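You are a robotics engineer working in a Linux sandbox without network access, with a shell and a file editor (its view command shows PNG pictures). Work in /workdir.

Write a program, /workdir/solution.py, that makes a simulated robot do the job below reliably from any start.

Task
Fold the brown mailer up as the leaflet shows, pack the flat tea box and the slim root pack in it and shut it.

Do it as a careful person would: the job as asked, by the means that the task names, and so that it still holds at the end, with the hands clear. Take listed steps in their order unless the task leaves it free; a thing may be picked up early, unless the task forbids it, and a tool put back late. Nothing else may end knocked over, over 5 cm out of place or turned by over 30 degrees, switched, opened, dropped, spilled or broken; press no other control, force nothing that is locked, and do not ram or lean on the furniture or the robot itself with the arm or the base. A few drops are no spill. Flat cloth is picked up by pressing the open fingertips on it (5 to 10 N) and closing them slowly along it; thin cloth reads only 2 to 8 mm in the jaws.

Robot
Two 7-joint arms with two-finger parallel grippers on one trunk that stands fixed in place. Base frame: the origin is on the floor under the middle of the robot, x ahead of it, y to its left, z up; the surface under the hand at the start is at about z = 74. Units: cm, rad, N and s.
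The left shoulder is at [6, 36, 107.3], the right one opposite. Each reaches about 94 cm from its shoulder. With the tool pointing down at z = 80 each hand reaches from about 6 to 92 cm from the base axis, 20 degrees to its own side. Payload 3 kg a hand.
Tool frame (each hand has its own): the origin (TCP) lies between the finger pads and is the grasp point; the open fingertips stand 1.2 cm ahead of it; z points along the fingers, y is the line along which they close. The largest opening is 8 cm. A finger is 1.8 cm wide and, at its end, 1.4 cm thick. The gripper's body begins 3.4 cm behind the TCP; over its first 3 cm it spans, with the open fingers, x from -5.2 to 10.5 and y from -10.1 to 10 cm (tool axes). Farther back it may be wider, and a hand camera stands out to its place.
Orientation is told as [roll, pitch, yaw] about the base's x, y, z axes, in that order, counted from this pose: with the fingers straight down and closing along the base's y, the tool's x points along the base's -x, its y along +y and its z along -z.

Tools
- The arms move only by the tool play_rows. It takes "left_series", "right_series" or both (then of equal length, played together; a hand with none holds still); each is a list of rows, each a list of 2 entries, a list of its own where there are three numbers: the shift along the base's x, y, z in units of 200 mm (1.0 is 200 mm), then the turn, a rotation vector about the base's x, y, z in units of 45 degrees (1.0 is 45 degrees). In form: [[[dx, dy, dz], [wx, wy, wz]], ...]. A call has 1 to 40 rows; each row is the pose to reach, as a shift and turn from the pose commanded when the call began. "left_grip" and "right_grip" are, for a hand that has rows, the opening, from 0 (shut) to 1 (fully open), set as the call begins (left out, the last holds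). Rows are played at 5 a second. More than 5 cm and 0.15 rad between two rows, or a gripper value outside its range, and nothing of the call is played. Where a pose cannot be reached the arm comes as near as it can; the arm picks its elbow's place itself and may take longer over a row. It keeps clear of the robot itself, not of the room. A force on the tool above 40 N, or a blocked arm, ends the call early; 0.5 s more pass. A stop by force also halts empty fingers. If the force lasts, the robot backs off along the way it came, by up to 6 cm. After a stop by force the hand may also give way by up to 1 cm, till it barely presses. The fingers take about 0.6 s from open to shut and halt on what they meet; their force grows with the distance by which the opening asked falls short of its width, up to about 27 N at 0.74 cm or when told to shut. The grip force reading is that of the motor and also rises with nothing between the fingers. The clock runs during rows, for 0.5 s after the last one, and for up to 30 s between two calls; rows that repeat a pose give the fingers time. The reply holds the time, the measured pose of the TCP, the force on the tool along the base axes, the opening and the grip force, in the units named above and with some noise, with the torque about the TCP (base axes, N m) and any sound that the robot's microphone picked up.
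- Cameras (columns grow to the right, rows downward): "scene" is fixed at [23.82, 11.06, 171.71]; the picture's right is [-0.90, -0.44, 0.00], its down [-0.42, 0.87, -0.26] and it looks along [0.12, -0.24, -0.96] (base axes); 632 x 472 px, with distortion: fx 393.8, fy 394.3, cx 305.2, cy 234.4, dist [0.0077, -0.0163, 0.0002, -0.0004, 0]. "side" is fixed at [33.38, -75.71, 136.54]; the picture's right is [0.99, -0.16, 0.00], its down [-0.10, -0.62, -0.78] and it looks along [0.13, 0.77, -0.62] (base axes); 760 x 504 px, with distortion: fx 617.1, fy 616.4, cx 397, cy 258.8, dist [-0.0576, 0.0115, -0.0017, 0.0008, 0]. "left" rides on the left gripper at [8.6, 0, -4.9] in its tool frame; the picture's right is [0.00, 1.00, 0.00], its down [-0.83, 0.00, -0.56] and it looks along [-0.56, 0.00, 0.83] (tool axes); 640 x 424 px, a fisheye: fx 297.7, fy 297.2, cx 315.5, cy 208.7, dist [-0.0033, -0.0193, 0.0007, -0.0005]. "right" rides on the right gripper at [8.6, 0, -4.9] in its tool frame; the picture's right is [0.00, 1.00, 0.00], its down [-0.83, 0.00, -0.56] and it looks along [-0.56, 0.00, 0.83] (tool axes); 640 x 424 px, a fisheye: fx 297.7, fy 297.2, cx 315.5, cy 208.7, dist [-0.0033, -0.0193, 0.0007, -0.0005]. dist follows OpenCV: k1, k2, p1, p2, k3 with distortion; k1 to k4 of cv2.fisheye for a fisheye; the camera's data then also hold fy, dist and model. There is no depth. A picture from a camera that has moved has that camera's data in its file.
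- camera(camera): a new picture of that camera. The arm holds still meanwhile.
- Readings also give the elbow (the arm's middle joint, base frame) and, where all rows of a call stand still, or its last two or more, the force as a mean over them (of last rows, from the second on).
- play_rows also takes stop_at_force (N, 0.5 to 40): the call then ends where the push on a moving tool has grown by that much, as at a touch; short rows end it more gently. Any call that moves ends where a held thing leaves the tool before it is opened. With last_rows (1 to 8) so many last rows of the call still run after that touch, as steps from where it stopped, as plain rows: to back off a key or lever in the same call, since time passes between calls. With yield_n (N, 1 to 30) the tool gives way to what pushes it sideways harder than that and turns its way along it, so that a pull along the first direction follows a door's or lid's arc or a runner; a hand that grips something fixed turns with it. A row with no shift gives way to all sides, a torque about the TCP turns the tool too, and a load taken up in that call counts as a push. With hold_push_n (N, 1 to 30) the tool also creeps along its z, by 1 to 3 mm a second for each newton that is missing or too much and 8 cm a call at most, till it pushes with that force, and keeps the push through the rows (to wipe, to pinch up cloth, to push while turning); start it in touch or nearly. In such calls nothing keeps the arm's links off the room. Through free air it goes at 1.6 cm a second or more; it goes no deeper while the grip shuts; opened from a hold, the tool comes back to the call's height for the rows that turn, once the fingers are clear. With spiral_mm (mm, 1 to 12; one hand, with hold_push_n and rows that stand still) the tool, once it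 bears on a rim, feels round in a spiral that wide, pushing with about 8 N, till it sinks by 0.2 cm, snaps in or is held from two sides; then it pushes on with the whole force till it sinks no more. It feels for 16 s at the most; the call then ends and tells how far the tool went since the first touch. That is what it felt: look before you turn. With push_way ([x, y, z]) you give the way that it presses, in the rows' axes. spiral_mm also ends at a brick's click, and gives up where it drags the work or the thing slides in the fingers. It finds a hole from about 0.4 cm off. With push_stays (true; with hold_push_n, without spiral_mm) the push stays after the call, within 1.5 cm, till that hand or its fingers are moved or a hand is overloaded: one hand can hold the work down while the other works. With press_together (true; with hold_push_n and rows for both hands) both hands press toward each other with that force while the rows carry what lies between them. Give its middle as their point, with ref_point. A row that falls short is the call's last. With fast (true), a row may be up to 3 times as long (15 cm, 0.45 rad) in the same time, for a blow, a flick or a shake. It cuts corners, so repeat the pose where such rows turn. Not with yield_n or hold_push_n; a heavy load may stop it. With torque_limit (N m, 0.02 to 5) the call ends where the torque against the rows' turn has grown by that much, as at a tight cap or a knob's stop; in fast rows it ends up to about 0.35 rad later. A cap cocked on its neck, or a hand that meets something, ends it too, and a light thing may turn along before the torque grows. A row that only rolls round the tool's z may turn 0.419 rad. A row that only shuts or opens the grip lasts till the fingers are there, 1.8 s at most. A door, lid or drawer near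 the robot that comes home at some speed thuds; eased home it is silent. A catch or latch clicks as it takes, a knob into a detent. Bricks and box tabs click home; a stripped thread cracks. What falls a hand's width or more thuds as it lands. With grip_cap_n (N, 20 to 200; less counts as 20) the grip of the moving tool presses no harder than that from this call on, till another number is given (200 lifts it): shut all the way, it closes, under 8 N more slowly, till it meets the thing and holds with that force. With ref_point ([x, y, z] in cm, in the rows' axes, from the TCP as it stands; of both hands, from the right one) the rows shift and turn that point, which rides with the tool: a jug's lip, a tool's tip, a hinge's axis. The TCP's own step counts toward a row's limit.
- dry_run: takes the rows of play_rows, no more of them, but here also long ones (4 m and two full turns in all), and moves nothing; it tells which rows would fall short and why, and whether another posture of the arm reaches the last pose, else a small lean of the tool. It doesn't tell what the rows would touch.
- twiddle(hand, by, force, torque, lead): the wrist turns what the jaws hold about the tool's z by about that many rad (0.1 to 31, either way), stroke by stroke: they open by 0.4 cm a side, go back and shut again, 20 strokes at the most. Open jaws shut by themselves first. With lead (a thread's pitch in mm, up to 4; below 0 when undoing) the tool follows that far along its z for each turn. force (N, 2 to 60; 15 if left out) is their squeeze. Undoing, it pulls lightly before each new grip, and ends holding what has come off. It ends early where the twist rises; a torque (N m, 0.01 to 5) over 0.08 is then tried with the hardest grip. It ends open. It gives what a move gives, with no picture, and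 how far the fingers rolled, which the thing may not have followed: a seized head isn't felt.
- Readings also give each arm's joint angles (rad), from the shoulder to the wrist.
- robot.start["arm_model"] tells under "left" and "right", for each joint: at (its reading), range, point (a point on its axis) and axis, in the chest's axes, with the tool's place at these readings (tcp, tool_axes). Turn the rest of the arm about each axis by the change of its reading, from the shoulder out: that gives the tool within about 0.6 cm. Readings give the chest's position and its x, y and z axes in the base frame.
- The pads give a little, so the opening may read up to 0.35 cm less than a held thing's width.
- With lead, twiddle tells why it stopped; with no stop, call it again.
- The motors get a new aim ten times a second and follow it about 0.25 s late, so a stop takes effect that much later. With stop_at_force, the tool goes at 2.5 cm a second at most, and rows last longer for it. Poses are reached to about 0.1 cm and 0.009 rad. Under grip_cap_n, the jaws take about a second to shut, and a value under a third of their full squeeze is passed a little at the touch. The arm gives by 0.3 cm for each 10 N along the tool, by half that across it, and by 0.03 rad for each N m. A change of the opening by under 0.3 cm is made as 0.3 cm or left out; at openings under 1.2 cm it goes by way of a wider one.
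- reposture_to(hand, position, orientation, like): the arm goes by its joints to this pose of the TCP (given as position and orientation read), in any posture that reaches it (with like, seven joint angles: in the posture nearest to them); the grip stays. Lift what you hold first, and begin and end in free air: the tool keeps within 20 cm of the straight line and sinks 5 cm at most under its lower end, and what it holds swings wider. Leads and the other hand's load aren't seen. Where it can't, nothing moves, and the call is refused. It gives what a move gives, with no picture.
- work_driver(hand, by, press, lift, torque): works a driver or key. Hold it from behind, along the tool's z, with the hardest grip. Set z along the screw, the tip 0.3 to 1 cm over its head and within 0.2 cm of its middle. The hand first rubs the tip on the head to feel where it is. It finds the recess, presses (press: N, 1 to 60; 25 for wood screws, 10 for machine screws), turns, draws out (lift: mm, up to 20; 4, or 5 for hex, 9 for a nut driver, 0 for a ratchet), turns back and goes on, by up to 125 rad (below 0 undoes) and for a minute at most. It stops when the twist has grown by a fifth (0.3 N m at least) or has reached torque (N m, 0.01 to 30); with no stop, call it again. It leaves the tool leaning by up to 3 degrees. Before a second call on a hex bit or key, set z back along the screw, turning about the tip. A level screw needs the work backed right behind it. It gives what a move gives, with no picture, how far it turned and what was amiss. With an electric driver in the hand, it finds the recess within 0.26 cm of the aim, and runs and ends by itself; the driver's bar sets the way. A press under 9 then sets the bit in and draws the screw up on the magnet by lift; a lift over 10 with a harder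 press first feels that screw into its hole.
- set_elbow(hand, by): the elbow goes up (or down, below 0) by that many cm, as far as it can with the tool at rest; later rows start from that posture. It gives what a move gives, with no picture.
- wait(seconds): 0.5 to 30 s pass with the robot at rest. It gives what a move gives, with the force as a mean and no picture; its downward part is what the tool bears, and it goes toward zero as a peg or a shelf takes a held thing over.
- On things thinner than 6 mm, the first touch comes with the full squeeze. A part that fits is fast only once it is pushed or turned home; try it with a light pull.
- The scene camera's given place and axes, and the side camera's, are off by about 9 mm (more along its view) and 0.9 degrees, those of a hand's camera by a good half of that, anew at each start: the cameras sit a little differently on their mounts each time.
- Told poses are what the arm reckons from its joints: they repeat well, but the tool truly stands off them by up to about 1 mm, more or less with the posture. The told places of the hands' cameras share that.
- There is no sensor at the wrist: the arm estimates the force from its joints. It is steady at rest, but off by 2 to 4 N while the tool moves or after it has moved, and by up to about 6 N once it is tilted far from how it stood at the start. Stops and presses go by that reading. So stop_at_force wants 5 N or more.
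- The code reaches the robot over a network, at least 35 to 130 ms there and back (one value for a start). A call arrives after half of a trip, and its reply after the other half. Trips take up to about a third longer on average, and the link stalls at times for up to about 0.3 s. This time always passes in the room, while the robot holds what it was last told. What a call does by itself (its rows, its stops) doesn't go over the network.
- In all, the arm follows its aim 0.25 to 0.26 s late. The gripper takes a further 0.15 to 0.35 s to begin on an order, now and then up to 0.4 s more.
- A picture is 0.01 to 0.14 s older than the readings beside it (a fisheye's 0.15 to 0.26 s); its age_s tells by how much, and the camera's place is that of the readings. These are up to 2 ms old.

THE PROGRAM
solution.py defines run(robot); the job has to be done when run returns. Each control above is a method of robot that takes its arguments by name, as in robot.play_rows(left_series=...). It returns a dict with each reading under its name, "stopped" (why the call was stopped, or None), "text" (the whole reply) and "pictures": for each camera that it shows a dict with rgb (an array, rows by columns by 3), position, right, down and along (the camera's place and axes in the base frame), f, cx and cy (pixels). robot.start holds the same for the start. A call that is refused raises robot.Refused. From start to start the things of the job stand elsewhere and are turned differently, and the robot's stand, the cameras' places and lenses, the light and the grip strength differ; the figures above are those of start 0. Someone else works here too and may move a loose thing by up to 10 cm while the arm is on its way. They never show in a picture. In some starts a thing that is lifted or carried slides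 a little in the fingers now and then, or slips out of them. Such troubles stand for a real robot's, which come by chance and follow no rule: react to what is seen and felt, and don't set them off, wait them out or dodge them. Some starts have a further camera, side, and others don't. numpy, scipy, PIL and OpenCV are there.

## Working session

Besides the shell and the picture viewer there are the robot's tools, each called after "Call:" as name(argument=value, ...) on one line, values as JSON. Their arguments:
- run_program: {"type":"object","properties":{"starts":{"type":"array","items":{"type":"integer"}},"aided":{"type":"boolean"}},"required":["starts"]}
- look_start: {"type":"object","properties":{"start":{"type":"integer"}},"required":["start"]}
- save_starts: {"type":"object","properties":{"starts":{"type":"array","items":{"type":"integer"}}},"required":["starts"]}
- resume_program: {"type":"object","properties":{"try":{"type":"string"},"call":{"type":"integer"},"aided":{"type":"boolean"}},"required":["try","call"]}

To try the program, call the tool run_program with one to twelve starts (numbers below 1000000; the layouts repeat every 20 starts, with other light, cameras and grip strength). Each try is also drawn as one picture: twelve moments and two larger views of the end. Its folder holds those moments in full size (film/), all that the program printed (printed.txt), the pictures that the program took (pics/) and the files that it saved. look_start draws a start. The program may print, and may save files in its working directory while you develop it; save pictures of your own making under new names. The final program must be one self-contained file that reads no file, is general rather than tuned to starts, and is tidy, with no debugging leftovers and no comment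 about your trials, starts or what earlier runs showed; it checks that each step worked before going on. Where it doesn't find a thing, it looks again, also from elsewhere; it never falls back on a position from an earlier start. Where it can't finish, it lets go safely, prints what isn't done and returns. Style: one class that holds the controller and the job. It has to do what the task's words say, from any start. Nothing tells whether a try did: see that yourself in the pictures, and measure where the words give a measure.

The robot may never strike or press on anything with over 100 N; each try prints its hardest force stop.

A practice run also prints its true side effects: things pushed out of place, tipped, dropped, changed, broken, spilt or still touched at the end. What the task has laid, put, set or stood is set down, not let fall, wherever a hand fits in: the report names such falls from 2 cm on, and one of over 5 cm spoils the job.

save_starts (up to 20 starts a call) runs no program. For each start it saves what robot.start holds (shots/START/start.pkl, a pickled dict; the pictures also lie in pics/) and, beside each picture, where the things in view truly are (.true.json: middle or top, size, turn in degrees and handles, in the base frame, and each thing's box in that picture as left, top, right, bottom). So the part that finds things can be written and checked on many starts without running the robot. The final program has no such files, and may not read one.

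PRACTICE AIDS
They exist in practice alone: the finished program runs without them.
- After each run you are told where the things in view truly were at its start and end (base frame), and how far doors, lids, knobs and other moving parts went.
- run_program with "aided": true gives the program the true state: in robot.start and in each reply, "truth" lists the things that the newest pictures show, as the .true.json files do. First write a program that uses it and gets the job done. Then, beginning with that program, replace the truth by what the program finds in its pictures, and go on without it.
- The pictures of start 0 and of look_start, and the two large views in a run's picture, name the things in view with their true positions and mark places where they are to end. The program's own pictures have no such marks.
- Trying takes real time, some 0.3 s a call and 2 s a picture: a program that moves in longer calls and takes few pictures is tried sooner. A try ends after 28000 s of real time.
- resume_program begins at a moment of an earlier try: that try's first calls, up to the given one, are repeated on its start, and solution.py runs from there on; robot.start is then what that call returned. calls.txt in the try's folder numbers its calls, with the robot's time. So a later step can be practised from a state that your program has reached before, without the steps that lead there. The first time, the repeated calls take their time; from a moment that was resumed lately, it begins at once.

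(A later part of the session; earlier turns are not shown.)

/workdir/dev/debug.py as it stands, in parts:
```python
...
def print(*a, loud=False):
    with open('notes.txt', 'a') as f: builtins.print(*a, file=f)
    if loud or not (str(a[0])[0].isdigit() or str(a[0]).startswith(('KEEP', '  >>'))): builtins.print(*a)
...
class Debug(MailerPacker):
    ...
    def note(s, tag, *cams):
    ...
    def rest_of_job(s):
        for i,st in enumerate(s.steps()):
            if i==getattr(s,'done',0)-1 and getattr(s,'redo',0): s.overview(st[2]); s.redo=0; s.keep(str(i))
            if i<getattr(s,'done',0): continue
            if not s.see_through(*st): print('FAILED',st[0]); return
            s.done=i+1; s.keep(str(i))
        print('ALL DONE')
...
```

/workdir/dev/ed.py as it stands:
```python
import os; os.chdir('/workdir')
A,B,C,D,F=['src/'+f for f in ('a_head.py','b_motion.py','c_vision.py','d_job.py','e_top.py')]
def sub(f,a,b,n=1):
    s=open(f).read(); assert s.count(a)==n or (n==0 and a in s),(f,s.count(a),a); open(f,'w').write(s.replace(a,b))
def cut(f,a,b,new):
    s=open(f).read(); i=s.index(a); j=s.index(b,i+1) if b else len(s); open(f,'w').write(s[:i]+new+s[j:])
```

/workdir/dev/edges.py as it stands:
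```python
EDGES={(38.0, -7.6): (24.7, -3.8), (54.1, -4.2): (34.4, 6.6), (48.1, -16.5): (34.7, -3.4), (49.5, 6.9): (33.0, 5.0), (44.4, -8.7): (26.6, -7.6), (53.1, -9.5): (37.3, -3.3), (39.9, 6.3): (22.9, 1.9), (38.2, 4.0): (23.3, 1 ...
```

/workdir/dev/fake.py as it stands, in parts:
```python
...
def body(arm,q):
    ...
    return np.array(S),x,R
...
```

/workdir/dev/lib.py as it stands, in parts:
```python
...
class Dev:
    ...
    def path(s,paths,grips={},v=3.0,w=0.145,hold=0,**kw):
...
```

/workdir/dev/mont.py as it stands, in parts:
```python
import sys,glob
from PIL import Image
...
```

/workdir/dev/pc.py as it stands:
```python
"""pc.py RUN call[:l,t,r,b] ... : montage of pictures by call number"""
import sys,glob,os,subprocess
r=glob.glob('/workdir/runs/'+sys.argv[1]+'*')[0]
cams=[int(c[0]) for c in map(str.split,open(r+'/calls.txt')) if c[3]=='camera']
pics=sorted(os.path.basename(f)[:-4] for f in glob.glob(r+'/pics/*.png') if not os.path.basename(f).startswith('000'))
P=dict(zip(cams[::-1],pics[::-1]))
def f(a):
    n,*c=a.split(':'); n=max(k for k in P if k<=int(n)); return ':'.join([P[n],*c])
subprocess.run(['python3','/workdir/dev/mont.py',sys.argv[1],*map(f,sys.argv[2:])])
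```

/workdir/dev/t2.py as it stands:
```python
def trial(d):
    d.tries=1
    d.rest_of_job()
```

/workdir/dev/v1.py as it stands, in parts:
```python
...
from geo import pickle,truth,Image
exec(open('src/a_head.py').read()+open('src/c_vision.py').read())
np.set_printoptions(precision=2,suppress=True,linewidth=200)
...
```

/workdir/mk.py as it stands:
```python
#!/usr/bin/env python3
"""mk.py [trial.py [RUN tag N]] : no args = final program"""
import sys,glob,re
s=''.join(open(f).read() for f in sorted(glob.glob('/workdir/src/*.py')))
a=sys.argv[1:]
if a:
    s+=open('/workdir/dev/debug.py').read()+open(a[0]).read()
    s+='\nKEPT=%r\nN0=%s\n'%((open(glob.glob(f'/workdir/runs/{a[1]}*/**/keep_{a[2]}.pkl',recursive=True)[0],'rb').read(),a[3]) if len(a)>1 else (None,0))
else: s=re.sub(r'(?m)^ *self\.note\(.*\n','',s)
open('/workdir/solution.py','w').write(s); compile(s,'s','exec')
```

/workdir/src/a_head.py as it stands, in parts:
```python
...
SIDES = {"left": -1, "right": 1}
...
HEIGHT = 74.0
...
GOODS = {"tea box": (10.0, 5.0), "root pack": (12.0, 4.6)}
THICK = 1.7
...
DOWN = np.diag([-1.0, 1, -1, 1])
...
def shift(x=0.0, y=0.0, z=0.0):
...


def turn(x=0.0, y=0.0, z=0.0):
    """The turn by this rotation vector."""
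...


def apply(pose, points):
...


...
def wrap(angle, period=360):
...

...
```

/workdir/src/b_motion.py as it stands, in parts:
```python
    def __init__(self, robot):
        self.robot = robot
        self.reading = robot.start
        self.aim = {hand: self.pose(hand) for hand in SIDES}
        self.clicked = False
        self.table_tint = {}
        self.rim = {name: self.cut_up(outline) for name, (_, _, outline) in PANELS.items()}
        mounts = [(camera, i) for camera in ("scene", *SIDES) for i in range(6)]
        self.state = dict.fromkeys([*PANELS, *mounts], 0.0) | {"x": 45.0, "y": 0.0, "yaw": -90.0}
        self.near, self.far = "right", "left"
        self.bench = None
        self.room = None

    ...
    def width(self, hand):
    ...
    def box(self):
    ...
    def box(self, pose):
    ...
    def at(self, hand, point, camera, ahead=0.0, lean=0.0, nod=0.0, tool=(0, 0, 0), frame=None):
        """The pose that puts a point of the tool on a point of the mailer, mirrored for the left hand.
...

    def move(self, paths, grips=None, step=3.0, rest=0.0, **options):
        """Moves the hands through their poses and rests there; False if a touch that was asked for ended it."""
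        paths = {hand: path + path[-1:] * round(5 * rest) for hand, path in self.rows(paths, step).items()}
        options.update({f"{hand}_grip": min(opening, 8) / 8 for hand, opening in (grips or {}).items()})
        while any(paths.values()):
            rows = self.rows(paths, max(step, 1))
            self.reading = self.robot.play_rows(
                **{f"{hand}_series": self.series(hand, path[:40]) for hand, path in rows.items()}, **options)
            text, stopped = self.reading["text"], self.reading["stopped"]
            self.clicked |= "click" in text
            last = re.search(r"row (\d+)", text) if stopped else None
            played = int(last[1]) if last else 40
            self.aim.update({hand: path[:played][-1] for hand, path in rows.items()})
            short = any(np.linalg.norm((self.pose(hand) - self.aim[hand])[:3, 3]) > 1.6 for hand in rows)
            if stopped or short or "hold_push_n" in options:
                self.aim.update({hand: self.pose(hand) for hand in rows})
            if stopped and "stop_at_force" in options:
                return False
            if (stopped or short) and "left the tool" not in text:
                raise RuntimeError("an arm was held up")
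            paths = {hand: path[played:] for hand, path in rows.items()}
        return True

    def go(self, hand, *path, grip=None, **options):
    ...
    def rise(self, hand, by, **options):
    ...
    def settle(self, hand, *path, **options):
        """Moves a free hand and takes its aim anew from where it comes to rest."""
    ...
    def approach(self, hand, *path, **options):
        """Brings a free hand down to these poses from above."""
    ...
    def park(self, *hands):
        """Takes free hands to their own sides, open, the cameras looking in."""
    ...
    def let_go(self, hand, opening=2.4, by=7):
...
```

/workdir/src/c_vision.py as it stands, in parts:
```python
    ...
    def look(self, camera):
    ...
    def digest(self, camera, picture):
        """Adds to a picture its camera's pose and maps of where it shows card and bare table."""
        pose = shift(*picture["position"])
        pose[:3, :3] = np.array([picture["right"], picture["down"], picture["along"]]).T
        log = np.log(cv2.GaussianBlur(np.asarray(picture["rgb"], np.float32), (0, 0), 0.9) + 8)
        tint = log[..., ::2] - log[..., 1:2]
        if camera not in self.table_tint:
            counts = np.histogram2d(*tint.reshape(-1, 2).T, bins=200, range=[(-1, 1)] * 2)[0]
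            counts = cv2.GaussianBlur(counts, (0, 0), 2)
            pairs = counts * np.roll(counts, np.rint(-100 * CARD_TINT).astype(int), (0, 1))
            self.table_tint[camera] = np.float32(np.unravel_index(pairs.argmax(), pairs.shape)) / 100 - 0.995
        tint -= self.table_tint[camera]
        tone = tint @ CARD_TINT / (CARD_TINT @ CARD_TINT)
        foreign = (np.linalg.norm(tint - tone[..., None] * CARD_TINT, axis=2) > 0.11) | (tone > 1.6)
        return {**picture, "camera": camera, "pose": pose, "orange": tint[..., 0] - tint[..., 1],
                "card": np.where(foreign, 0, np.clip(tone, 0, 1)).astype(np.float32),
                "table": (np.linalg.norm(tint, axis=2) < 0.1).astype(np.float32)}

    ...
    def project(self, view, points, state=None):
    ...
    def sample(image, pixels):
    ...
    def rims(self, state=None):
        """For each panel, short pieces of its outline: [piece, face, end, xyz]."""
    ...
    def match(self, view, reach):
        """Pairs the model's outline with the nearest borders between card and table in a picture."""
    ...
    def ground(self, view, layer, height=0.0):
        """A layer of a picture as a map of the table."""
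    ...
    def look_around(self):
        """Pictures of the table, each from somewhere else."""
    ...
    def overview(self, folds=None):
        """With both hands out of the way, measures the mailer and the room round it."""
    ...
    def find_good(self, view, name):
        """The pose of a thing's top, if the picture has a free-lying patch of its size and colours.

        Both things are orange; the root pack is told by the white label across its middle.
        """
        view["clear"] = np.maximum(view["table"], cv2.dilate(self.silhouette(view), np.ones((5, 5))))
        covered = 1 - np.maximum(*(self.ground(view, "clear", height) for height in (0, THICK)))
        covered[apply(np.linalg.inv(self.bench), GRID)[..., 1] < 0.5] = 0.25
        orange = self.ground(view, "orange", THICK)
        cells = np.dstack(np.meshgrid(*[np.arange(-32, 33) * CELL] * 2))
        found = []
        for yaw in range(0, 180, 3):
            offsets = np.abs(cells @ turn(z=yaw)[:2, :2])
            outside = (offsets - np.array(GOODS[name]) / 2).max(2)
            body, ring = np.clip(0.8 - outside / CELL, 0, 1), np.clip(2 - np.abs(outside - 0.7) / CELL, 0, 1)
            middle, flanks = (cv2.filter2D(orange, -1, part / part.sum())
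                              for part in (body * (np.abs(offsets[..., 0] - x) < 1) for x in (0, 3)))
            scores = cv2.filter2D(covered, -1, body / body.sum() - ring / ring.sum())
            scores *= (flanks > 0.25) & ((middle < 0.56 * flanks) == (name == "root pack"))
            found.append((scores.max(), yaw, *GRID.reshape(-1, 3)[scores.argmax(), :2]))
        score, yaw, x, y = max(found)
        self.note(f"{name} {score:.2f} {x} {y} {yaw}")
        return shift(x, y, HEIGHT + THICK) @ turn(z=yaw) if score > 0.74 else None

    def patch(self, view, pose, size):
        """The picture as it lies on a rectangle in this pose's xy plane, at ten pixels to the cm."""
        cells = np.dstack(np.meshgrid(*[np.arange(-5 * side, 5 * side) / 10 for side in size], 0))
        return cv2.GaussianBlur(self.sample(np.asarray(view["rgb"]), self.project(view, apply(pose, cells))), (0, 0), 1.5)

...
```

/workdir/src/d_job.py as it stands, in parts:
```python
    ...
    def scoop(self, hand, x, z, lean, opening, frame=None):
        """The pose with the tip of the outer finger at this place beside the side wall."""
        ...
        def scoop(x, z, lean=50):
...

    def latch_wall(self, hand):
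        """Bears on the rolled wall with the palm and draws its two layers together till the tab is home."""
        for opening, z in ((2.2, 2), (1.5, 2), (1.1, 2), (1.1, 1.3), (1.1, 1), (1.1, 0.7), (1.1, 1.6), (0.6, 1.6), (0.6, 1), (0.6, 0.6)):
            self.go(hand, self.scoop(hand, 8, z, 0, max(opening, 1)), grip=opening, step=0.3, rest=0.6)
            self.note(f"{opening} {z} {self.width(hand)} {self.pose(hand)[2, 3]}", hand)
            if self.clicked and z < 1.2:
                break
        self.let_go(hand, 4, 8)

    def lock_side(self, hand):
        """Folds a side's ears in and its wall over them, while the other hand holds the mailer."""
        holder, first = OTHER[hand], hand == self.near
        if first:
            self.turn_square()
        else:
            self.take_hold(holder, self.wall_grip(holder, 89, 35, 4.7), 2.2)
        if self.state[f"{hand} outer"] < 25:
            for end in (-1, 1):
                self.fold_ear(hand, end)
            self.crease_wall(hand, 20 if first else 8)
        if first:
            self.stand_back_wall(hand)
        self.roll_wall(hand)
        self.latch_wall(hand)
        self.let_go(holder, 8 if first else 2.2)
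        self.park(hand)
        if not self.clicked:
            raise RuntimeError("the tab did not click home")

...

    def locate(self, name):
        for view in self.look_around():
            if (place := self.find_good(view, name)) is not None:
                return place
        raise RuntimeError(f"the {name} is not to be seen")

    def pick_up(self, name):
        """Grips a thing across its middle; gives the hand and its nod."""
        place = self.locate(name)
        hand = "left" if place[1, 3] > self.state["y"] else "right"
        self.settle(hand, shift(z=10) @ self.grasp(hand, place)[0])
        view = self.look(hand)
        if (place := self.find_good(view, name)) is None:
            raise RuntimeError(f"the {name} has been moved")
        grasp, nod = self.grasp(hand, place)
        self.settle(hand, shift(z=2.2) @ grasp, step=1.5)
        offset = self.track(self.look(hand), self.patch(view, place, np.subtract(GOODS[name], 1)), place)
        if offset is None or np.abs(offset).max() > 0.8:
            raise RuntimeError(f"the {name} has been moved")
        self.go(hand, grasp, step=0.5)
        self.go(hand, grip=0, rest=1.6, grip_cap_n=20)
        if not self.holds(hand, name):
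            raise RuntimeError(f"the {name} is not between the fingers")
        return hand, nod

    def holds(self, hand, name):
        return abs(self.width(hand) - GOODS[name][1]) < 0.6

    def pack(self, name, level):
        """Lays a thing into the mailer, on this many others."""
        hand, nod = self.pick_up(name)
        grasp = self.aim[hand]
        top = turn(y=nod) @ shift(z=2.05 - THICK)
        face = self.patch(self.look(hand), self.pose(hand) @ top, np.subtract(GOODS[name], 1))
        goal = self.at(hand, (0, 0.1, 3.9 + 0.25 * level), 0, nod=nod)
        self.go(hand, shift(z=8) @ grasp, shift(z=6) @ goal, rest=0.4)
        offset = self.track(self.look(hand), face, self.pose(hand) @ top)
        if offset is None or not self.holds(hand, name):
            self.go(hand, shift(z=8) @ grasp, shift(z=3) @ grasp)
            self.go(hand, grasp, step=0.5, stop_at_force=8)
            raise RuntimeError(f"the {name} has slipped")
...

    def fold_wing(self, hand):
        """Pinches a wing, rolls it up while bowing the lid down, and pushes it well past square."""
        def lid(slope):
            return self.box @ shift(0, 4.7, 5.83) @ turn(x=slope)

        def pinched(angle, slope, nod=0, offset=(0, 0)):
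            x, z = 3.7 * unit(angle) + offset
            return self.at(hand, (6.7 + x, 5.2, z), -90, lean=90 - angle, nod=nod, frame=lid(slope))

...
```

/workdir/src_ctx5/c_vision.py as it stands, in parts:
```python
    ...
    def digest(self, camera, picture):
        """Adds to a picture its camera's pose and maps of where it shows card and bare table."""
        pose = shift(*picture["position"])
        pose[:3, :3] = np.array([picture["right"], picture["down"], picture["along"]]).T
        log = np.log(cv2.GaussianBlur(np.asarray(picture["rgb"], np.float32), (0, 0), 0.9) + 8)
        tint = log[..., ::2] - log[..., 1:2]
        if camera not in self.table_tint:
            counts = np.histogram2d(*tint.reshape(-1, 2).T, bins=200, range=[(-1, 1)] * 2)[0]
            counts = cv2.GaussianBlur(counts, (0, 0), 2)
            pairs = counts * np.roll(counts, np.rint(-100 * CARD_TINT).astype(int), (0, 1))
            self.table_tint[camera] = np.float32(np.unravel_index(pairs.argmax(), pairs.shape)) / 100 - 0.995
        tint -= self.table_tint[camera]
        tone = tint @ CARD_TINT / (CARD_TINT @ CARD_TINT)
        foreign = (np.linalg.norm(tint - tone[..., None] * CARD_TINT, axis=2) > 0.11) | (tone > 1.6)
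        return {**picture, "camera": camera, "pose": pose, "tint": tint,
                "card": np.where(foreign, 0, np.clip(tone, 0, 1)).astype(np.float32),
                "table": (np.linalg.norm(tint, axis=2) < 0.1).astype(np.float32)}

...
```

View /workdir/v/m.png

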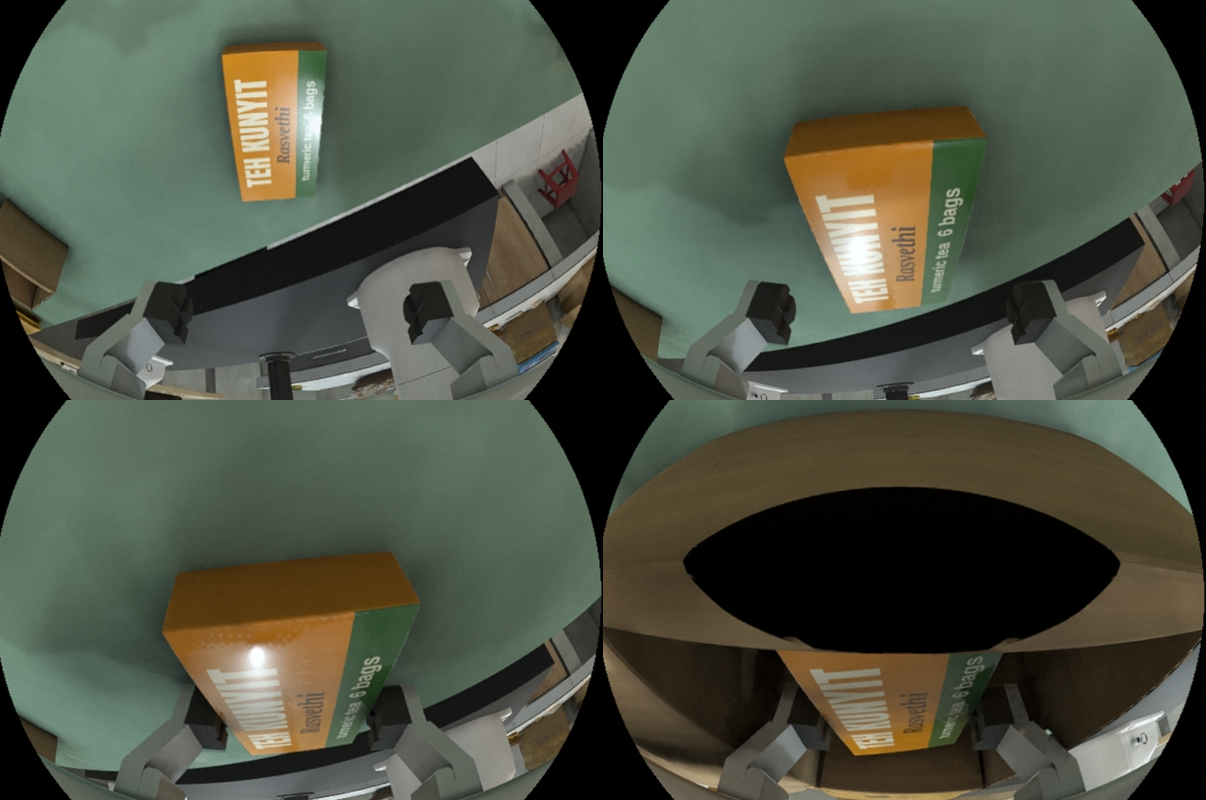

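```bash
cd /workdir
python3 - <<'E'
exec(open('/workdir/dev/ed.py').read())
sub(A,'''        self.table_tint = {}
''','''        self.table_tint = {}
        self.faces = {}
''')
sub(B,'''step=3.0, rest=0.0, **options):
        """Moves the hands through their poses and rests there; False if a touch that was asked for ended it."""''',
'''step=3.0, rest=0.0, laden=False, **options):
        """Moves the hands through their poses and rests there; False if a touch that was asked for ended it."""''')
sub(B,'''                raise RuntimeError("an arm was held up")
''','''                raise RuntimeError("an arm was held up")
            if stopped and laden:
                raise RuntimeError("it has slipped out of the fingers")
''')
sub(C,'''"orange": tint[..., 0] - tint[..., 1],''','''"tint": tint,''')
sub(C,'''orange = self.ground(view, "orange", THICK)''','''orange = self.ground(view, "tint", THICK) @ [1, -1]''')
cut(C,'    def patch(',None,'''    def patch(self, view, name, pose, margin=0):
        """The colours that a picture shows on a thing's top in this pose, at five pixels to the cm."""
        half = np.rint(5 * (np.array(GOODS[name]) / 2 - [0.6, 0.3] + margin))
        cells = np.dstack(np.meshgrid(*[np.arange(-side, side + 1) / 5 for side in half], 0))
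        return cv2.GaussianBlur(self.sample(view["tint"], self.project(view, apply(pose, cells))), (0, 0), 1)

    def track(self, view, name, poses, reach=3):
        """The pose within reach of one of these in which the picture shows a thing's known top, if any."""
        found = []
        for pose in poses:
            scores = cv2.matchTemplate(self.patch(view, name, pose, reach), self.faces[name], cv2.TM_CCOEFF_NORMED)
            _, score, _, spot = cv2.minMaxLoc(scores)
            found.append((score, pose @ shift(*np.array(spot) / 5 - reach)))
        score, pose = max(found, key=lambda match: match[0])
        self.note(f"track {score:.2f} {(np.linalg.inv(poses[0]) @ pose)[:3, 3]}")
        return pose if score > 0.55 else None
''')
cut(D,'    def latch_wall(','    def lock_side(','''    def latch_wall(self, hand):
        """Draws the rolled wall's layers together, pushes its tab home and presses its top flat with the palm."""
        def bear(opening, z, x=8.0):
            self.go(hand, self.scoop(hand, x, z, 0, max(opening, 1)), grip=opening, step=0.3, rest=0.6)
            self.note(f"{opening} {z} {self.width(hand)} {self.pose(hand)[2, 3]}", hand)

        bear(2.2, 2)
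        bear(1.5, 2)
        for opening in (1.1, 0.6):
            bear(opening, 2)
            bear(opening, 1.15)
            if self.clicked:
                break
        bear(2, 1.6, 8.3)
        bear(2, 0.9, 8.3)
        self.let_go(hand, 4, 8)

''')
cut(D,'    def locate(','    def fold_wing(','''    def locate(self, name):
        """The pose of a thing's top; one that has been handled is first looked for in and beside the mailer."""
        if name in self.faces:
            poses = [self.box @ shift(z=z) @ turn(z=yaw) for z in (2, 3.7, 5.5, 7.5) for yaw in range(0, 360, 10)]
            for hand in SIDES:
                self.approach(hand, self.at(hand, (1, 0, 16), 0, nod=-20))
                view = self.look(hand)
                self.park(hand)
                if (place := self.track(view, name, poses, 16)) is not None:
                    return place
        for view in self.look_around():
            if (place := self.find_good(view, name)) is not None:
                return place
        raise RuntimeError(f"the {name} is not to be seen")

    def grasp(self, hand, place):
        """The grasp across a thing, and its nod: close to the shoulder the hand has to lean away from it."""
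        reach = place[:3, 3] - [6, -36 * SIDES[hand], place[2, 3]]
        yaw = np.degrees(np.arctan2(place[1, 0], place[0, 0]))
        level = turn(z=85 * SIDES[hand] + wrap(yaw - 85 * SIDES[hand], 180))
        distance = np.linalg.norm(reach)
        roll, nod, _ = np.cross([0, 0, 1], reach / distance) @ level[:3, :3] * np.clip(4 * (33 - distance), 0, 22)
        return shift(*place[:2, 3], HEIGHT + 2.05 + abs(nod) / 80) @ level @ turn(np.clip(roll, -7, 7), nod) @ DOWN, -nod

    def hinders(self, grasp):
        """Whether the mailer is in the way of the gripper's body."""
        points = apply(np.linalg.inv(grasp), np.concatenate(self.rims())[:, 0, 0])
        return (np.abs(points - [2, 0, -10]) < [9, 10.5, 7.5]).all(1).any()

    def pick_up(self, hand, name, place):
        """Looks at a thing from close by and grips it across its middle; gives its pose and the hand's nod."""
        self.settle(hand, shift(z=10) @ self.grasp(hand, place)[0])
        view = self.look(hand)
        if (place := self.find_good(view, name)) is None or self.hinders(self.grasp(hand, place)[0]):
            raise RuntimeError("it has been moved")
        self.faces[name] = self.patch(view, name, place)
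        grasp, nod = self.grasp(hand, place)
        self.settle(hand, shift(z=10) @ grasp, shift(z=2.2) @ grasp, step=1.5)
        seen = self.track(self.look(hand), name, [place])
        if seen is None or np.abs(seen - place).max() > 1.1:
            raise RuntimeError("it has been moved")
        self.go(hand, grasp, step=0.5)
        self.go(hand, grip=0, rest=1.6, grip_cap_n=20)
        if abs(self.width(hand) - GOODS[name][1]) > 0.6:
            raise RuntimeError("it is not between the fingers")
        return place, nod

    def carry_in(self, hand, name, place, level):
        """Sets a thing down in the mailer, allowing for how far it has slid in the fingers."""
        place, nod = self.pick_up(hand, name, place)
        grasp = self.aim[hand]
        height = grasp[2, 3] - place[2, 3]
        top = turn(y=nod) @ shift(z=height) @ DOWN @ turn(z=180 * (grasp[:3, 0] @ place[:3, 0] > 0))
        goal = self.at(hand, (0, 0.1, 3.55 + 0.25 * level + height), 0, nod=nod)
        self.go(hand, shift(z=8) @ grasp, self.at(hand, (15, 0, 10.3), 0, nod=nod), shift(z=6) @ goal, rest=0.4, laden=True)
        if (seen := self.track(self.look(hand), name, [self.pose(hand) @ top])) is not None:
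            slid = (np.linalg.inv(self.pose(hand) @ top) @ seen)[0, 3]
            if abs(slid) > 0.5:
                goal = goal @ top @ shift(-slid) @ np.linalg.inv(top)
        self.go(hand, shift(z=5) @ goal, goal, step=0.5, rest=0.2, laden=True)
        self.note(f"low {self.width(hand)}", hand)
        self.go(hand, grip=self.width(hand) + 0.6, rest=1, grip_cap_n=200)
        self.rise(hand, 8, step=1)

    def nudge(self, hand, start, end):
        """Slides a thing from one spot of the mailer's frame to another under the shut fingertips."""
        start, end = (self.at(hand, (SIDES[hand] * x, y, 10), 0) for x, y in (start, end))
        self.approach(hand, start, grip=0)
        if not self.rise(hand, -7.8, step=0.3, stop_at_force=5):
            self.go(hand, shift(*(end - start)[:3, 3]) @ self.aim[hand], step=0.2, rest=0.6, hold_push_n=5)
        self.note("nudged", hand)
        self.rise(hand, 8, step=1)

    def pack(self, name, level):
        """Lays a thing into the mailer, on this many others, clear of where the lid's flaps will go."""
        for _ in range(5):
            place = self.locate(name)
            x, y = (np.linalg.inv(self.box) @ place)[:2, 3]
            hand = "right" if x > 0 else "left"
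            if abs(x) + GOODS[name][0] / 2 < 6.7 and -0.7 < y < 2:
                return
            if abs(x) < 8 and abs(y) < 5:
                self.nudge(hand, (x, y / 2), (0, 0.3 - y / 2))
            elif self.hinders(self.grasp(hand, place)[0]):
                self.nudge(hand, (x, y), (x + 7 * SIDES[hand], y))
            else:
                self.carry_in(hand, name, place, level)
            self.overview()
        raise RuntimeError("it does not lie in its place")

''')
E
cat dev/post.py
```

```text
"""vectorised kinematic check. post.py [scan] [rand] [layouts]"""
import sys,os; os.environ['OMP_NUM_THREADS']='1'; sys.path.insert(0,'/workdir/dev')
import fake
from fake import *
SKIP=('f','move','go','settle','rise','back_off','both','bend','let_go','take_hold','press_down','pinch','approach','<genexpr>','<listcomp>','one','trial','<module>','attempt')
def label():
    f=sys._getframe(1); st=[]
    while f:
        if f.f_code.co_filename=='solution.py' and f.f_code.co_name not in SKIP: st.append(f'{f.f_code.co_name}:{f.f_lineno}')
        f=f.f_back
    return st[0] if not st[0].startswith(('park','overview')) else st[0].split(':')[0]+'@'+st[-1]
class Rec:
    Refused=KeyError
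    def __init__(s,n):
        s.start=pickle.load(open(f'/workdir/shots/{n%20}/start.pkl','rb')); s.s=dict(s.start); s.s['text']='t: click'; s.bad=s.ev=[]
        s.cur={h:(np.array(s.s[h+'_position']),lib.R0) for h in SIDES}
    rows=Fake.rows; camera=Fake.camera; wait=Fake.wait
    def play_rows(s,**a):
        s.s=dict(s.s); s.s['stopped']='x' if 'stop_at_force' in a else None; lab=label()
        P={h:s.rows(h,a[h+'_series']) for h in SIDES if h+'_series' in a}; n=len(next(iter(P.values()))[0]); assert n<=40
        M={h:R.as_matrix()@lib.R0 for h,(p,R) in P.items()}
        for i in range(n):
            if i and all(a[h+'_series'][i]==a[h+'_series'][i-1] for h in P): continue
            s.cur={**s.cur,**{h:(P[h][0][i],M[h][i]) for h in P}}; s.ev.append((lab,s.cur,{},tuple(P)))
        for h,(p,R) in P.items():
            s.s[h+'_position']=list(p[-1]+[0,0,.9*('stop_at_force' in a)]); s.s[h+'_orientation']=list(R[-1].as_euler('xyz'))
            if h+'_grip' in a: s.s[h+'_width']=4.7 if a.get('grip_cap_n')==20 else max(.29,a[h+'_grip']*8)
        s.s['t']=round(s.s['t']+.5+n*.2,1); return s.s
    def reposture_to(s,hand,position,orientation,like=None):
        s.cur={**s.cur,hand:(np.array(position),Rotation.from_euler('xyz',orientation).as_matrix()@lib.R0)}; s.ev.append((label(),s.cur,{hand:like},(hand,)))
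        s.s={**s.s,hand+'_position':list(position),hand+'_orientation':list(orientation),'t':s.s['t']+4}; return s.s
    def dry_run(s,**a):
        h=list(a)[0][:-7]; p,R=s.rows(h,a[h+'_series']); H=HP@(R[-1].as_matrix()@lib.R0).T+p[-1]; w=p[-1]-(R[-1].as_matrix()@lib.R0)[:,2]*24
        return {h+' hand would fall short':((H[:,0]<16.5)&(H[:,2]<74.8)).any()}
fake.Fake=Rec
def fk(a,q):
    R=np.tile(np.eye(3),(len(q),1,1)); t=np.zeros((len(q),3)); P=[];A=[]; d=q-a.q0; S=np.sin(d); C=1-np.cos(d)
    for i,(p,x) in enumerate(zip(a.pt,a.ax)):
        K=np.array([[0,-x[2],x[1]],[x[2],0,-x[0]],[-x[1],x[0],0]]); P.append(R@p+t); A.append(R@x)
        R=R@(np.eye(3)+S[:,i,None,None]*K+C[:,i,None,None]*(K@K)); t=P[-1]-R@p
    return R@a.tcp+t,R@a.R,np.stack(P,1),np.stack(A,1)
def ik(a,q,p,R,it):
    for i in range(it+1):
        x,X,P,A=fk(a,q); e=np.c_[(p-x)/30,Rotation.from_matrix(R@X.swapaxes(1,2)).as_rotvec() if it>5 else np.cross(X,R,axis=1).sum(2)/2]
        if i==it: break
        J=np.concatenate([np.cross(A,x[:,None]-P)/30,A],2)
        for k in range(2):
            dq=(J@np.linalg.solve(J.swapaxes(1,2)@J+1e-3*np.eye(6),e[...,None]))[...,0]
            lock=((q<=a.lo)&(dq<0))|((q>=a.hi)&(dq>0))
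            if not lock.any(): break
            J=J*~lock[...,None]
        q=np.clip(q+dq*np.minimum(1,.3/(np.abs(dq).max(1,keepdims=True)+1e-9)),a.lo,a.hi)
    return q,30*(np.linalg.norm(e[:,:3],axis=1)+np.linalg.norm(e[:,3:],axis=1)),(x,X,P,A)
RAD=np.array([6.5]*8+[5.6]*4+[3.6]*6+[4.7]*4+[4.5]*3+[4.6]*5)
def bodies(a,x,R,P,A):
    P=P.swapaxes(0,1); A=A.swapaxes(0,1); d=A[4]; sg=A[5]*a.sg; z=R[...,2]; w=x-z*((x-P[4])*z).sum(1,keepdims=True); L=np.linspace
    return np.concatenate([L(P[1],P[2],5),L(P[3]-6*A[3],P[3]+6*A[3],3),L(P[4]-38.4*d,P[4]-23*d,4),L(P[4]-20*d+4*sg,P[4]-5*d+9.5*sg,6),L(P[4]-sg,P[4]+8.8*sg,4),L(P[4],w,3),L(w-4*z,w+7*z,5)]).swapaxes(0,1)
ARM={h:kin.Arm(h) for h in SIDES}
for h,a in ARM.items():
    a.sg=np.sign(a.ax[5][1])*SIDES[h]; a.flip=np.sign(a.ax[4]@(a.pt[4]-a.pt[3]))
def swivel(a,q):
    x,X,P,A=a.fk(q); u=P[4]-P[1]; u/=np.linalg.norm(u); e=P[3]-P[1]; up=np.array([0,0,1.])-u[2]*u; up/=np.linalg.norm(up)
    return np.degrees(np.arctan2(e@np.cross(u,up),e@up))
def family(p,R,angles):
    a=ARM['right']; q,_=a.ik(np.array([-.9,-.45,.7,2.55,.4,.9,-1.8]),p,R,0,30); out=[]; prev=np.array([1,0,-1,0,0,0,0.])
    for t in angles:
        while swivel(a,q)<t:
            x,X,P,A=a.fk(q); n=np.linalg.svd(np.r_[np.cross(A,x-P).T/30,A.T])[2][-1]; n*=np.sign(swivel(a,q+.01*n)-swivel(a,q)); q,_=a.ik(q+.02*n,p,R,0,2)
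        out.append(q)
    return np.array(out)
def track(E,h,angles):
    a=ARM[h]; L=len(E); K=len(angles) if angles else 1; N=max(map(len,E)); q=np.tile(a.q0,(L*K,1)); O={k:[] for k in 'q e B x R'.split()}; fam=None
    for i in range(N):
        ev=[e[min(i,len(e)-1)] for e in E]; p=np.repeat([e[1][h][0] for e in ev],K,0); R=np.repeat([e[1][h][1] for e in ev],K,0); it=3 if i else 30
        for l,e in enumerate(ev):
            if h in e[2] and i<len(E[l]):
                if angles and fam is None: m=np.diag([1,SIDES[h],1]); fam=family(m@e[1][h][0],m@e[1][h][1]@m,[-15,-10,-5,0,5,10,15,20]+angles); fam[8:]=fam[8:]*[1,-1,1,1,1,1,1]+[-np.pi,0,np.pi,0,0,0,0]; h=='right' and 'v' in sys.argv and print(fam)
                q[l*K:l*K+K]=(fam[8:] if e[2][h][0]<-1 else fam[:8]) if angles else e[2][h]; it=12
        q,er,(x,X,P,A)=ik(a,q,p,R,it); A[:,4]*=a.flip
        for k,v in zip(O,(q.copy(),er,bodies(a,x,X,P,A),x,X)): O[k].append(np.float32(v))
    return {k:np.array(v).reshape(N,L,K,*v[0].shape[1:]) for k,v in O.items()}
def boxd(pts,x,R):
    d=np.abs(((pts-x[...,None,:])@R)[...,None,:]-np.float32(HB.mean(2)))-np.float32(HB[...,1]-HB[...,0])/2
    return (np.linalg.norm(np.maximum(d,0),axis=-1)+np.minimum(d.max(-1),0)).min(-1)
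def rec(n):
    out=sys.stdout; sys.stdout=open(os.devnull,'w'); r=fake.one(n); sys.stdout=out; return r
def metrics(z):
    l,T,leaf,n=z; M={}
    for h in SIDES:
        t={k:v for k,v in T[h].items()}; a=ARM[h]; m=np.minimum(t['q']-a.lo,a.hi-t['q']); H=np.float32(lib.HULL)@t['R'].swapaxes(-1,-2)+t['x'][...,None,:]
        M[h[0]+' lim']=np.where(t['e']>.3,-t['e'],m.min(-1)),m.argmin(-1)+1
        pts=np.concatenate([t['B'],H],-2); r=np.r_[RAD,[0]*H.shape[-2]]
        d=H[...,2]-74; M[h[0]+' hull']=d.min(-1),d.argmin(-1)
        d=t['B'][...,2]-RAD-74; M[h[0]+' low']=d.min(-1),d.argmin(-1)
        d=np.linalg.norm(np.maximum(np.abs(apply(leaf,pts))-[20,.3,14.5],0),axis=-1)-r; M[h[0]+' leaf']=d.min(-1),d.argmin(-1)
    A,B=T['left'],T['right']; I=slice(12,None)
    D=(np.linalg.norm(A['B'][...,I,None,:]-B['B'][...,None,I,:],axis=-1)-RAD[I,None]-RAD[I]).min((-1,-2))
    G=np.stack([D,(boxd(A['B'][...,I,:],B['x'],B['R'])-RAD[I]).min(-1),(boxd(B['B'][...,I,:],A['x'],A['R'])-RAD[I]).min(-1)]); M['gap']=G.min(0),G.argmin(0)
    if D.shape[1]==1:
        near=np.linalg.norm(A['x']-B['x'],axis=-1)<26; g=np.full(D.shape,9.)
        g[near]=np.minimum(*[boxd(np.float32(HP)@u['R'][near].swapaxes(-1,-2)+u['x'][near][:,None],v['x'][near],v['R'][near]).min(-1) for u,v in ((A,B),(B,A))]); M['hands']=g,np.int8(g*0)
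    return M
LIM={'lim':.1,'hull':1.5,'low':3,'leaf':3,'gap':1.5,'hands':.5}
if __name__=='__main__':
    from multiprocessing import Pool
    N=[int(a) for a in sys.argv[1:] if a.isdigit()] or (list(range(20,60)) if 'rand' in sys.argv else list(range(20))); angles=[45,55,60,65,70,75,80,85] if 'scan' in sys.argv else None
    pool=Pool(2); res=pool.map(rec,N); E=[r[0] for r in res]; print('time',res[0][1][-1]['t'],'calls',res[0][1][-1]['n'])
    T=dict(zip(SIDES,pool.starmap(track,[(E,h,angles) for h in SIDES])))
    MM=pool.map(metrics,[(l,{h:{k:v[:len(E[l]),l] for k,v in T[h].items()} for h in SIDES},res[l][3],N[l]) for l in range(len(N))])
    pickle.dump((N,E,{h:T[h]['q'] for h in SIDES},[r[2] for r in res]),open('/tmp/post.pkl','wb')); W={}
    for l,M in enumerate(MM):
        labs=np.array([e[0].split(':')[0] if angles else e[0] for e in E[l]]); mv={h[0]:np.array([h in e[3] for e in E[l]]) for h in SIDES}
        for lab in dict.fromkeys(labs):
            for k,(v,i) in M.items():
                sel=(labs==lab)&(mv[k[0]] if k[1]==' ' else True)
                if sel.any(): j=v[sel].argmin(0); W.setdefault((str(lab),k),[]).append((v[sel].min(0),i[sel][j,range(len(j))],N[l]))
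    for (lab,k),L in W.items():
        V=np.array([x[0] for x in L]); lim=LIM[k.split()[-1]]
        if V.min()>=lim: continue
        if angles: print(f'{lab[:22]:22s}{k:8s}',' '.join(f'{max(v,-9.9):5.2f}/{L[j][1][c]:<2d}' if v<lim else '   .    ' for c,(v,j) in enumerate(zip(V.min(0),V.argmin(0)))))
        else: print(lab,k,f'x{(V<lim).sum()}',' '.join(f'{L[j][2]}:{V[j,0]:.2f}/{L[j][1][0]}' for j in V[:,0].argsort()[:3] if V[j,0]<lim))Traceback (most recent call last):
  File "<stdin>", line 2, in <module>
  File "<string>", line 4, in sub
AssertionError: ('src/a_head.py', 0, '        self.table_tint = {}\n')
```

```bash
cd /workdir && ls -t /tmp/bash_jobs.*/ | head -3; ls /tmp/bash_jobs.*/$(ls -t /tmp/bash_jobs.*/ | sed -n 2p); grep -n "table_tint = " src/*.py; grep -n -B2 -A22 "^def one" dev/fake.py | cut -c1-260
```

```text
93977dbb9c61
93977dbb9c61
src/b_motion.py:6:        self.table_tint = {}
75-        return {'right hand would fall short':e>.3 or trunk(body(s.arm['right'],q))<0}
76-    def wait(s,seconds): return s.s
77:def one(n):
78-    T=truth(n); m=T['brown mailer']; ex,ey=EDGES[tuple(m['centre'][:2])]; bench=shift(ex,0,74)@turn(z=ey-90); F=Fake(n)
79-    lf=T.get('leaflet') or {'centre':[ex+52,m['centre'][1],87.3],'yaw':ey-90}
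80-    F.leaf=np.linalg.inv(shift(*lf['centre'])@turn(z=lf['yaw'])@turn(x=-28))
81-    P={k:shift(*T[t]['centre'])@turn(z=T[t]['yaw']) for k,t in (('root pack','slim root pack'),('tea box','flat tea box'))}
82-    room=np.min([(np.abs(apply(np.linalg.inv(P[k]),GRID)[...,:2])-np.array(GOODS[k])/2).max(2) for k in P]+[37-apply(np.linalg.inv(bench),GRID)[...,1]],0).astype(np.float32)
83-    class D(Debug):
84-        quiet=True
85-        def look(s,c): return {'camera':c}
86-        def search(s,v,*a):
87-            if s.bench is None: s.state.update(x=m['centre'][0],y=m['centre'][1],yaw=m['yaw'])
88-        def fit(s,*a,**k): return 500
89-        def in_sight(s,*a): return True
90-        def measure(s,v,folds): s.state.update(folds)
91-        def patch(s,*a): return 0
92-        def track(s,*a): return np.zeros(2)
93-        def ground(s,*a): return 0
94-        def find_edge(s,*a): return bench
95-        def map_room(s,*a): s.room=room
96-        def find_good(s,v,k): return P[k]
97-        def keep(s,t): s.marks=getattr(s,'marks',[])+[(round(s.state['x']),round(s.state['y']))]
98-    for k,v in OVER.items(): setattr(D,k,v)
99-    d=D(F); trial(d); return F.bad,d.robot.log,d.marks,F.leaf
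```

```bash
cd /workdir && cat > dev/ed.py <<'E'
import os; os.chdir('/workdir')
A,B,C,D,F=['src/'+f for f in ('a_head.py','b_motion.py','c_vision.py','d_job.py','e_top.py')]
def where(f,a): return next((g for g in (f,A,B,C,D,F) if a in open(g).read()),f)
def sub(f,a,b,n=1):
    f=where(f,a); s=open(f).read()
    if s.count(a)==n or (n==0 and a in s): open(f,'w').write(s.replace(a,b))
    else: print('EDIT FAILED',f,s.count(a),a[:80])
def cut(f,a,b,new):
    f=where(f,a); s=open(f).read()
    try: i=s.index(a); j=s.index(b,i+1) if b else len(s)
    except ValueError: open('/tmp/failed_cut.txt','w').write(new); return print('CUT FAILED',a,b)
    open(f,'w').write(s[:i]+new+s[j:])
E
python3 - <<'E'
exec(open('/workdir/dev/ed.py').read())
sub(A,'''        self.table_tint = {}
''','''        self.table_tint = {}
        self.faces = {}
''')
sub(B,'''step=3.0, rest=0.0, **options):''','''step=3.0, rest=0.0, laden=False, **options):''')
sub(B,'''                raise RuntimeError("an arm was held up")
''','''                raise RuntimeError("an arm was held up")
            if stopped and laden:
                raise RuntimeError("it has slipped out of the fingers")
''')
sub(C,'''"orange": tint[..., 0] - tint[..., 1],''','''"tint": tint,''')
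sub(C,'''orange = self.ground(view, "orange", THICK)''','''orange = self.ground(view, "tint", THICK) @ [1, -1]''')
cut(C,'    def patch(',None,'''    def patch(self, view, name, pose, margin=0):
        """The colours that a picture shows on a thing's top in this pose, at five pixels to the cm."""
        half = np.rint(5 * (np.array(GOODS[name]) / 2 - [0.6, 0.3] + margin))
        cells = np.dstack(np.meshgrid(*[np.arange(-side, side + 1) / 5 for side in half], 0))
        return cv2.GaussianBlur(self.sample(view["tint"], self.project(view, apply(pose, cells))), (0, 0), 1)

    def track(self, view, name, poses, reach=3):
        """The pose within reach of one of these in which the picture shows a thing's known top, if any."""
        found = []
        for pose in poses:
            scores = cv2.matchTemplate(self.patch(view, name, pose, reach), self.faces[name], cv2.TM_CCOEFF_NORMED)
            _, score, _, spot = cv2.minMaxLoc(scores)
            found.append((score, pose @ shift(*np.array(spot) / 5 - reach)))
        score, pose = max(found, key=lambda match: match[0])
        self.note(f"track {score:.2f} {(np.linalg.inv(poses[0]) @ pose)[:3, 3]}")
        return pose if score > 0.55 else None
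''')
cut(D,'    def latch_wall(','    def lock_side(','''    def latch_wall(self, hand):
        """Draws the rolled wall's layers together, pushes its tab home and presses its top flat with the palm."""
        def bear(opening, z, x=8.0):
            self.go(hand, self.scoop(hand, x, z, 0, max(opening, 1)), grip=opening, step=0.3, rest=0.6)
            self.note(f"{opening} {z} {self.width(hand)} {self.pose(hand)[2, 3]}", hand)

        bear(2.2, 2)
        bear(1.5, 2)
        for opening in (1.1, 0.6):
            bear(opening, 2)
            bear(opening, 1.15)
            if self.clicked:
                break
        bear(2, 1.6, 8.3)
        bear(2, 0.9, 8.3)
        self.let_go(hand, 4, 8)

''')
cut(D,'    def locate(','    def fold_wing(','''    def locate(self, name):
        """The pose of a thing's top; one that has been handled is first looked for in and beside the mailer."""
        if name in self.faces:
            poses = [self.box @ shift(z=z) @ turn(z=yaw) for z in (2, 3.7, 5.5, 7.5) for yaw in range(0, 360, 10)]
            for hand in SIDES:
                self.approach(hand, self.at(hand, (1, 0, 16), 0, nod=-20))
                view = self.look(hand)
                self.park(hand)
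                if (place := self.track(view, name, poses, 16)) is not None:
                    return place
        for view in self.look_around():
            if (place := self.find_good(view, name)) is not None:
                return place
        raise RuntimeError(f"the {name} is not to be seen")

    def grasp(self, hand, place):
        """The grasp across a thing, and its nod: close to the shoulder the hand has to lean away from it."""
        reach = place[:3, 3] - [6, -36 * SIDES[hand], place[2, 3]]
        yaw = np.degrees(np.arctan2(place[1, 0], place[0, 0]))
        level = turn(z=85 * SIDES[hand] + wrap(yaw - 85 * SIDES[hand], 180))
        distance = np.linalg.norm(reach)
        roll, nod, _ = np.cross([0, 0, 1], reach / distance) @ level[:3, :3] * np.clip(4 * (33 - distance), 0, 22)
        return shift(*place[:2, 3], HEIGHT + 2.05 + abs(nod) / 80) @ level @ turn(np.clip(roll, -7, 7), nod) @ DOWN, -nod

    def hinders(self, grasp):
        """Whether the mailer is in the way of the gripper's body."""
        points = apply(np.linalg.inv(grasp), np.concatenate(self.rims())[:, 0, 0])
        return (np.abs(points - [2, 0, -10]) < [9, 10.5, 7.5]).all(1).any()

    def pick_up(self, hand, name, place):
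        """Looks at a thing from close by and grips it across its middle; gives its pose and the hand's nod."""
        self.settle(hand, shift(z=10) @ self.grasp(hand, place)[0])
        view = self.look(hand)
        if (place := self.find_good(view, name)) is None or self.hinders(self.grasp(hand, place)[0]):
            raise RuntimeError("it has been moved")
        self.faces[name] = self.patch(view, name, place)
        grasp, nod = self.grasp(hand, place)
        self.settle(hand, shift(z=10) @ grasp, shift(z=2.2) @ grasp, step=1.5)
        seen = self.track(self.look(hand), name, [place])
        if seen is None or np.abs(seen - place).max() > 1.1:
            raise RuntimeError("it has been moved")
        self.go(hand, grasp, step=0.5)
        self.go(hand, grip=0, rest=1.6, grip_cap_n=20)
        if abs(self.width(hand) - GOODS[name][1]) > 0.6:
            raise RuntimeError("it is not between the fingers")
        return place, nod

    def carry_in(self, hand, name, place, level):
        """Sets a thing down in the mailer, allowing for how far it has slid in the fingers."""
        place, nod = self.pick_up(hand, name, place)
        grasp = self.aim[hand]
        top = np.linalg.inv(grasp) @ place
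        goal = self.at(hand, (0, 0.1, grasp[2, 3] - HEIGHT + 1.85 + 0.25 * level), 0, nod=nod)
        self.go(hand, shift(z=8) @ grasp, self.at(hand, (15, 0, 10.3), 0, nod=nod), shift(z=6) @ goal, rest=0.4, laden=True)
        if (seen := self.track(self.look(hand), name, [self.pose(hand) @ top])) is not None:
            slid = (np.linalg.inv(self.pose(hand) @ top) @ seen)[0, 3]
            if abs(slid) > 0.5:
                goal = goal @ top @ shift(-slid) @ np.linalg.inv(top)
        self.go(hand, shift(z=5) @ goal, goal, step=0.5, rest=0.2, laden=True)
        self.note(f"low {self.width(hand)}", hand)
        self.go(hand, grip=self.width(hand) + 0.6, rest=1, grip_cap_n=200)
        self.rise(hand, 8, step=1)

    def nudge(self, hand, start, end):
        """Slides a thing from one spot of the mailer's frame to another under the shut fingertips."""
        start, end = (self.at(hand, (SIDES[hand] * x, y, 10), 0) for x, y in (start, end))
        self.approach(hand, start, grip=0)
        if not self.rise(hand, -7.8, step=0.3, stop_at_force=5):
            self.go(hand, shift(*(end - start)[:3, 3]) @ self.aim[hand], step=0.2, rest=0.6, hold_push_n=5)
        self.note("nudged", hand)
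        self.rise(hand, 8, step=1)

    def pack(self, name, level):
        """Lays a thing into the mailer, on this many others, clear of where the lid's flaps will go."""
        for _ in range(5):
            place = self.locate(name)
            x, y = (np.linalg.inv(self.box) @ place)[:2, 3]
            hand = "right" if x > 0 else "left"
            if abs(x) + GOODS[name][0] / 2 < 6.7 and -0.7 < y < 2:
                return
            if abs(x) < 8 and abs(y) < 5:
                self.nudge(hand, (x, y / 2), (0, 0.3 - y / 2))
            elif self.hinders(self.grasp(hand, place)[0]):
                self.nudge(hand, (x, y), (x + 7 * SIDES[hand], y))
            else:
                self.carry_in(hand, name, place, level)
            self.overview()
        raise RuntimeError("it does not lie in its place")

''')
sub('dev/fake.py','''        def track(s,*a): return np.zeros(2)
''','''        def track(s,v,k,poses,*a):
            if a: s.nn=getattr(s,'nn',0)+1
            return poses[0]@shift((2 if k=='tea box' else -2)*(bool(a) and s.nn%2))
''')
sub('dev/debug.py','''        for h in SIDES:
            F =''','''        for k in ('flat tea box', 'slim root pack'):
            if k in T and s.__dict__.get('faces'):
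                g = apply(np.linalg.inv(s.box), T[k]['centre'])
                if np.abs(g - s.shown.get(k, 0)).max() > 0.25: s.shown[k] = g; out += f" {k[5:8]}({g[0]:.1f},{g[1]:.1f},{g[2]:.1f},{wrap(T[k]['yaw']-s.state['yaw'],180):.0f},t{T[k].get('tilt')})"
        for h in SIDES:
            F =''')
E
./mk.py dev/t2.py && timeout 550 python3 dev/post.py | cut -c1-100
```

```text
time 831.2 calls 298
park@rest_of_job:1081 r lim x1 9:0.10/2
fold_front:581 r hull x12 0:1.42/16 1:1.42/16 2:1.42/16
fold_front:587 l hull x12 1:0.60/18 2:0.60/18 8:0.60/18
fold_front:588 l hull x12 1:0.99/18 2:0.99/18 8:0.99/18
fold_back:636 l lim x15 19:-0.00/2 5:0.04/2 10:0.04/2
fold_back:636 r lim x13 19:0.02/2 5:0.03/2 2:0.04/2
fold_back:641 l hull x12 0:1.32/10 1:1.32/10 2:1.32/10
fold_ear:673 l lim x1 3:0.07/4
fold_ear:673 r lim x1 4:0.08/4
fold_ear:674 l lim x1 3:0.08/4
fold_ear:674 r lim x1 4:0.09/4
crease_wall:703 l hull x8 3:0.79/10 7:0.79/10 6:0.79/10
crease_wall:703 r hull x12 19:0.79/11 0:0.79/11 5:0.79/11
crease_wall:705 l hull x8 3:0.79/10 7:0.79/10 6:0.79/10
crease_wall:705 r hull x12 0:0.79/11 1:0.79/11 2:0.79/11
crease_wall:706 l hull x8 3:1.35/10 7:1.35/10 6:1.35/10
crease_wall:706 r hull x12 0:1.35/11 1:1.35/11 2:1.35/11
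roll_wall:741 r lim x1 9:0.08/2
pick_up:818 l lim x1 6:0.08/4
pick_up:824 l lim x1 6:0.08/4
carry_in:840 l lim x1 6:0.09/4
shut:913 l lim x1 16:0.09/2
fold_front:581 l hull x8 3:1.42/18 6:1.42/18 7:1.42/18
fold_front:587 r hull x8 3:0.60/16 10:0.60/16 7:0.97/16
fold_front:588 r hull x8 3:0.99/16 10:0.99/16 7:1.37/16
fold_back:641 r hull x8 3:1.32/10 6:1.32/10 7:1.32/10
```

```bash
cd /workdir && cat > dev/t5.py <<'E'
def trial(d):
    go=d.go; drops={'tea box':[(5,0,0)],'root pack':[(11,0,0),(3,0,0)]}
    def g(hand,*path,laden=False,**o):
        name=list(d.faces)[-1] if d.faces else None
        if laden and drops[name]:
            x,y,yaw=drops[name].pop(0)
            go(hand,*path[:2],shift(*d.box[:3,:2]@[x*SIDES[hand],y])@path[2]); go(hand,grip=6,rest=1); d.note('dropped',hand,'scene'); raise RuntimeError('drop')
        return go(hand,*path,laden=laden,**o)
    d.go=g
    steps=d.steps; d.steps=lambda:list(steps())[:7]
    d.rest_of_job()
E
./mk.py dev/t5.py 063_start0 4 217
```

```text
(no output)
```

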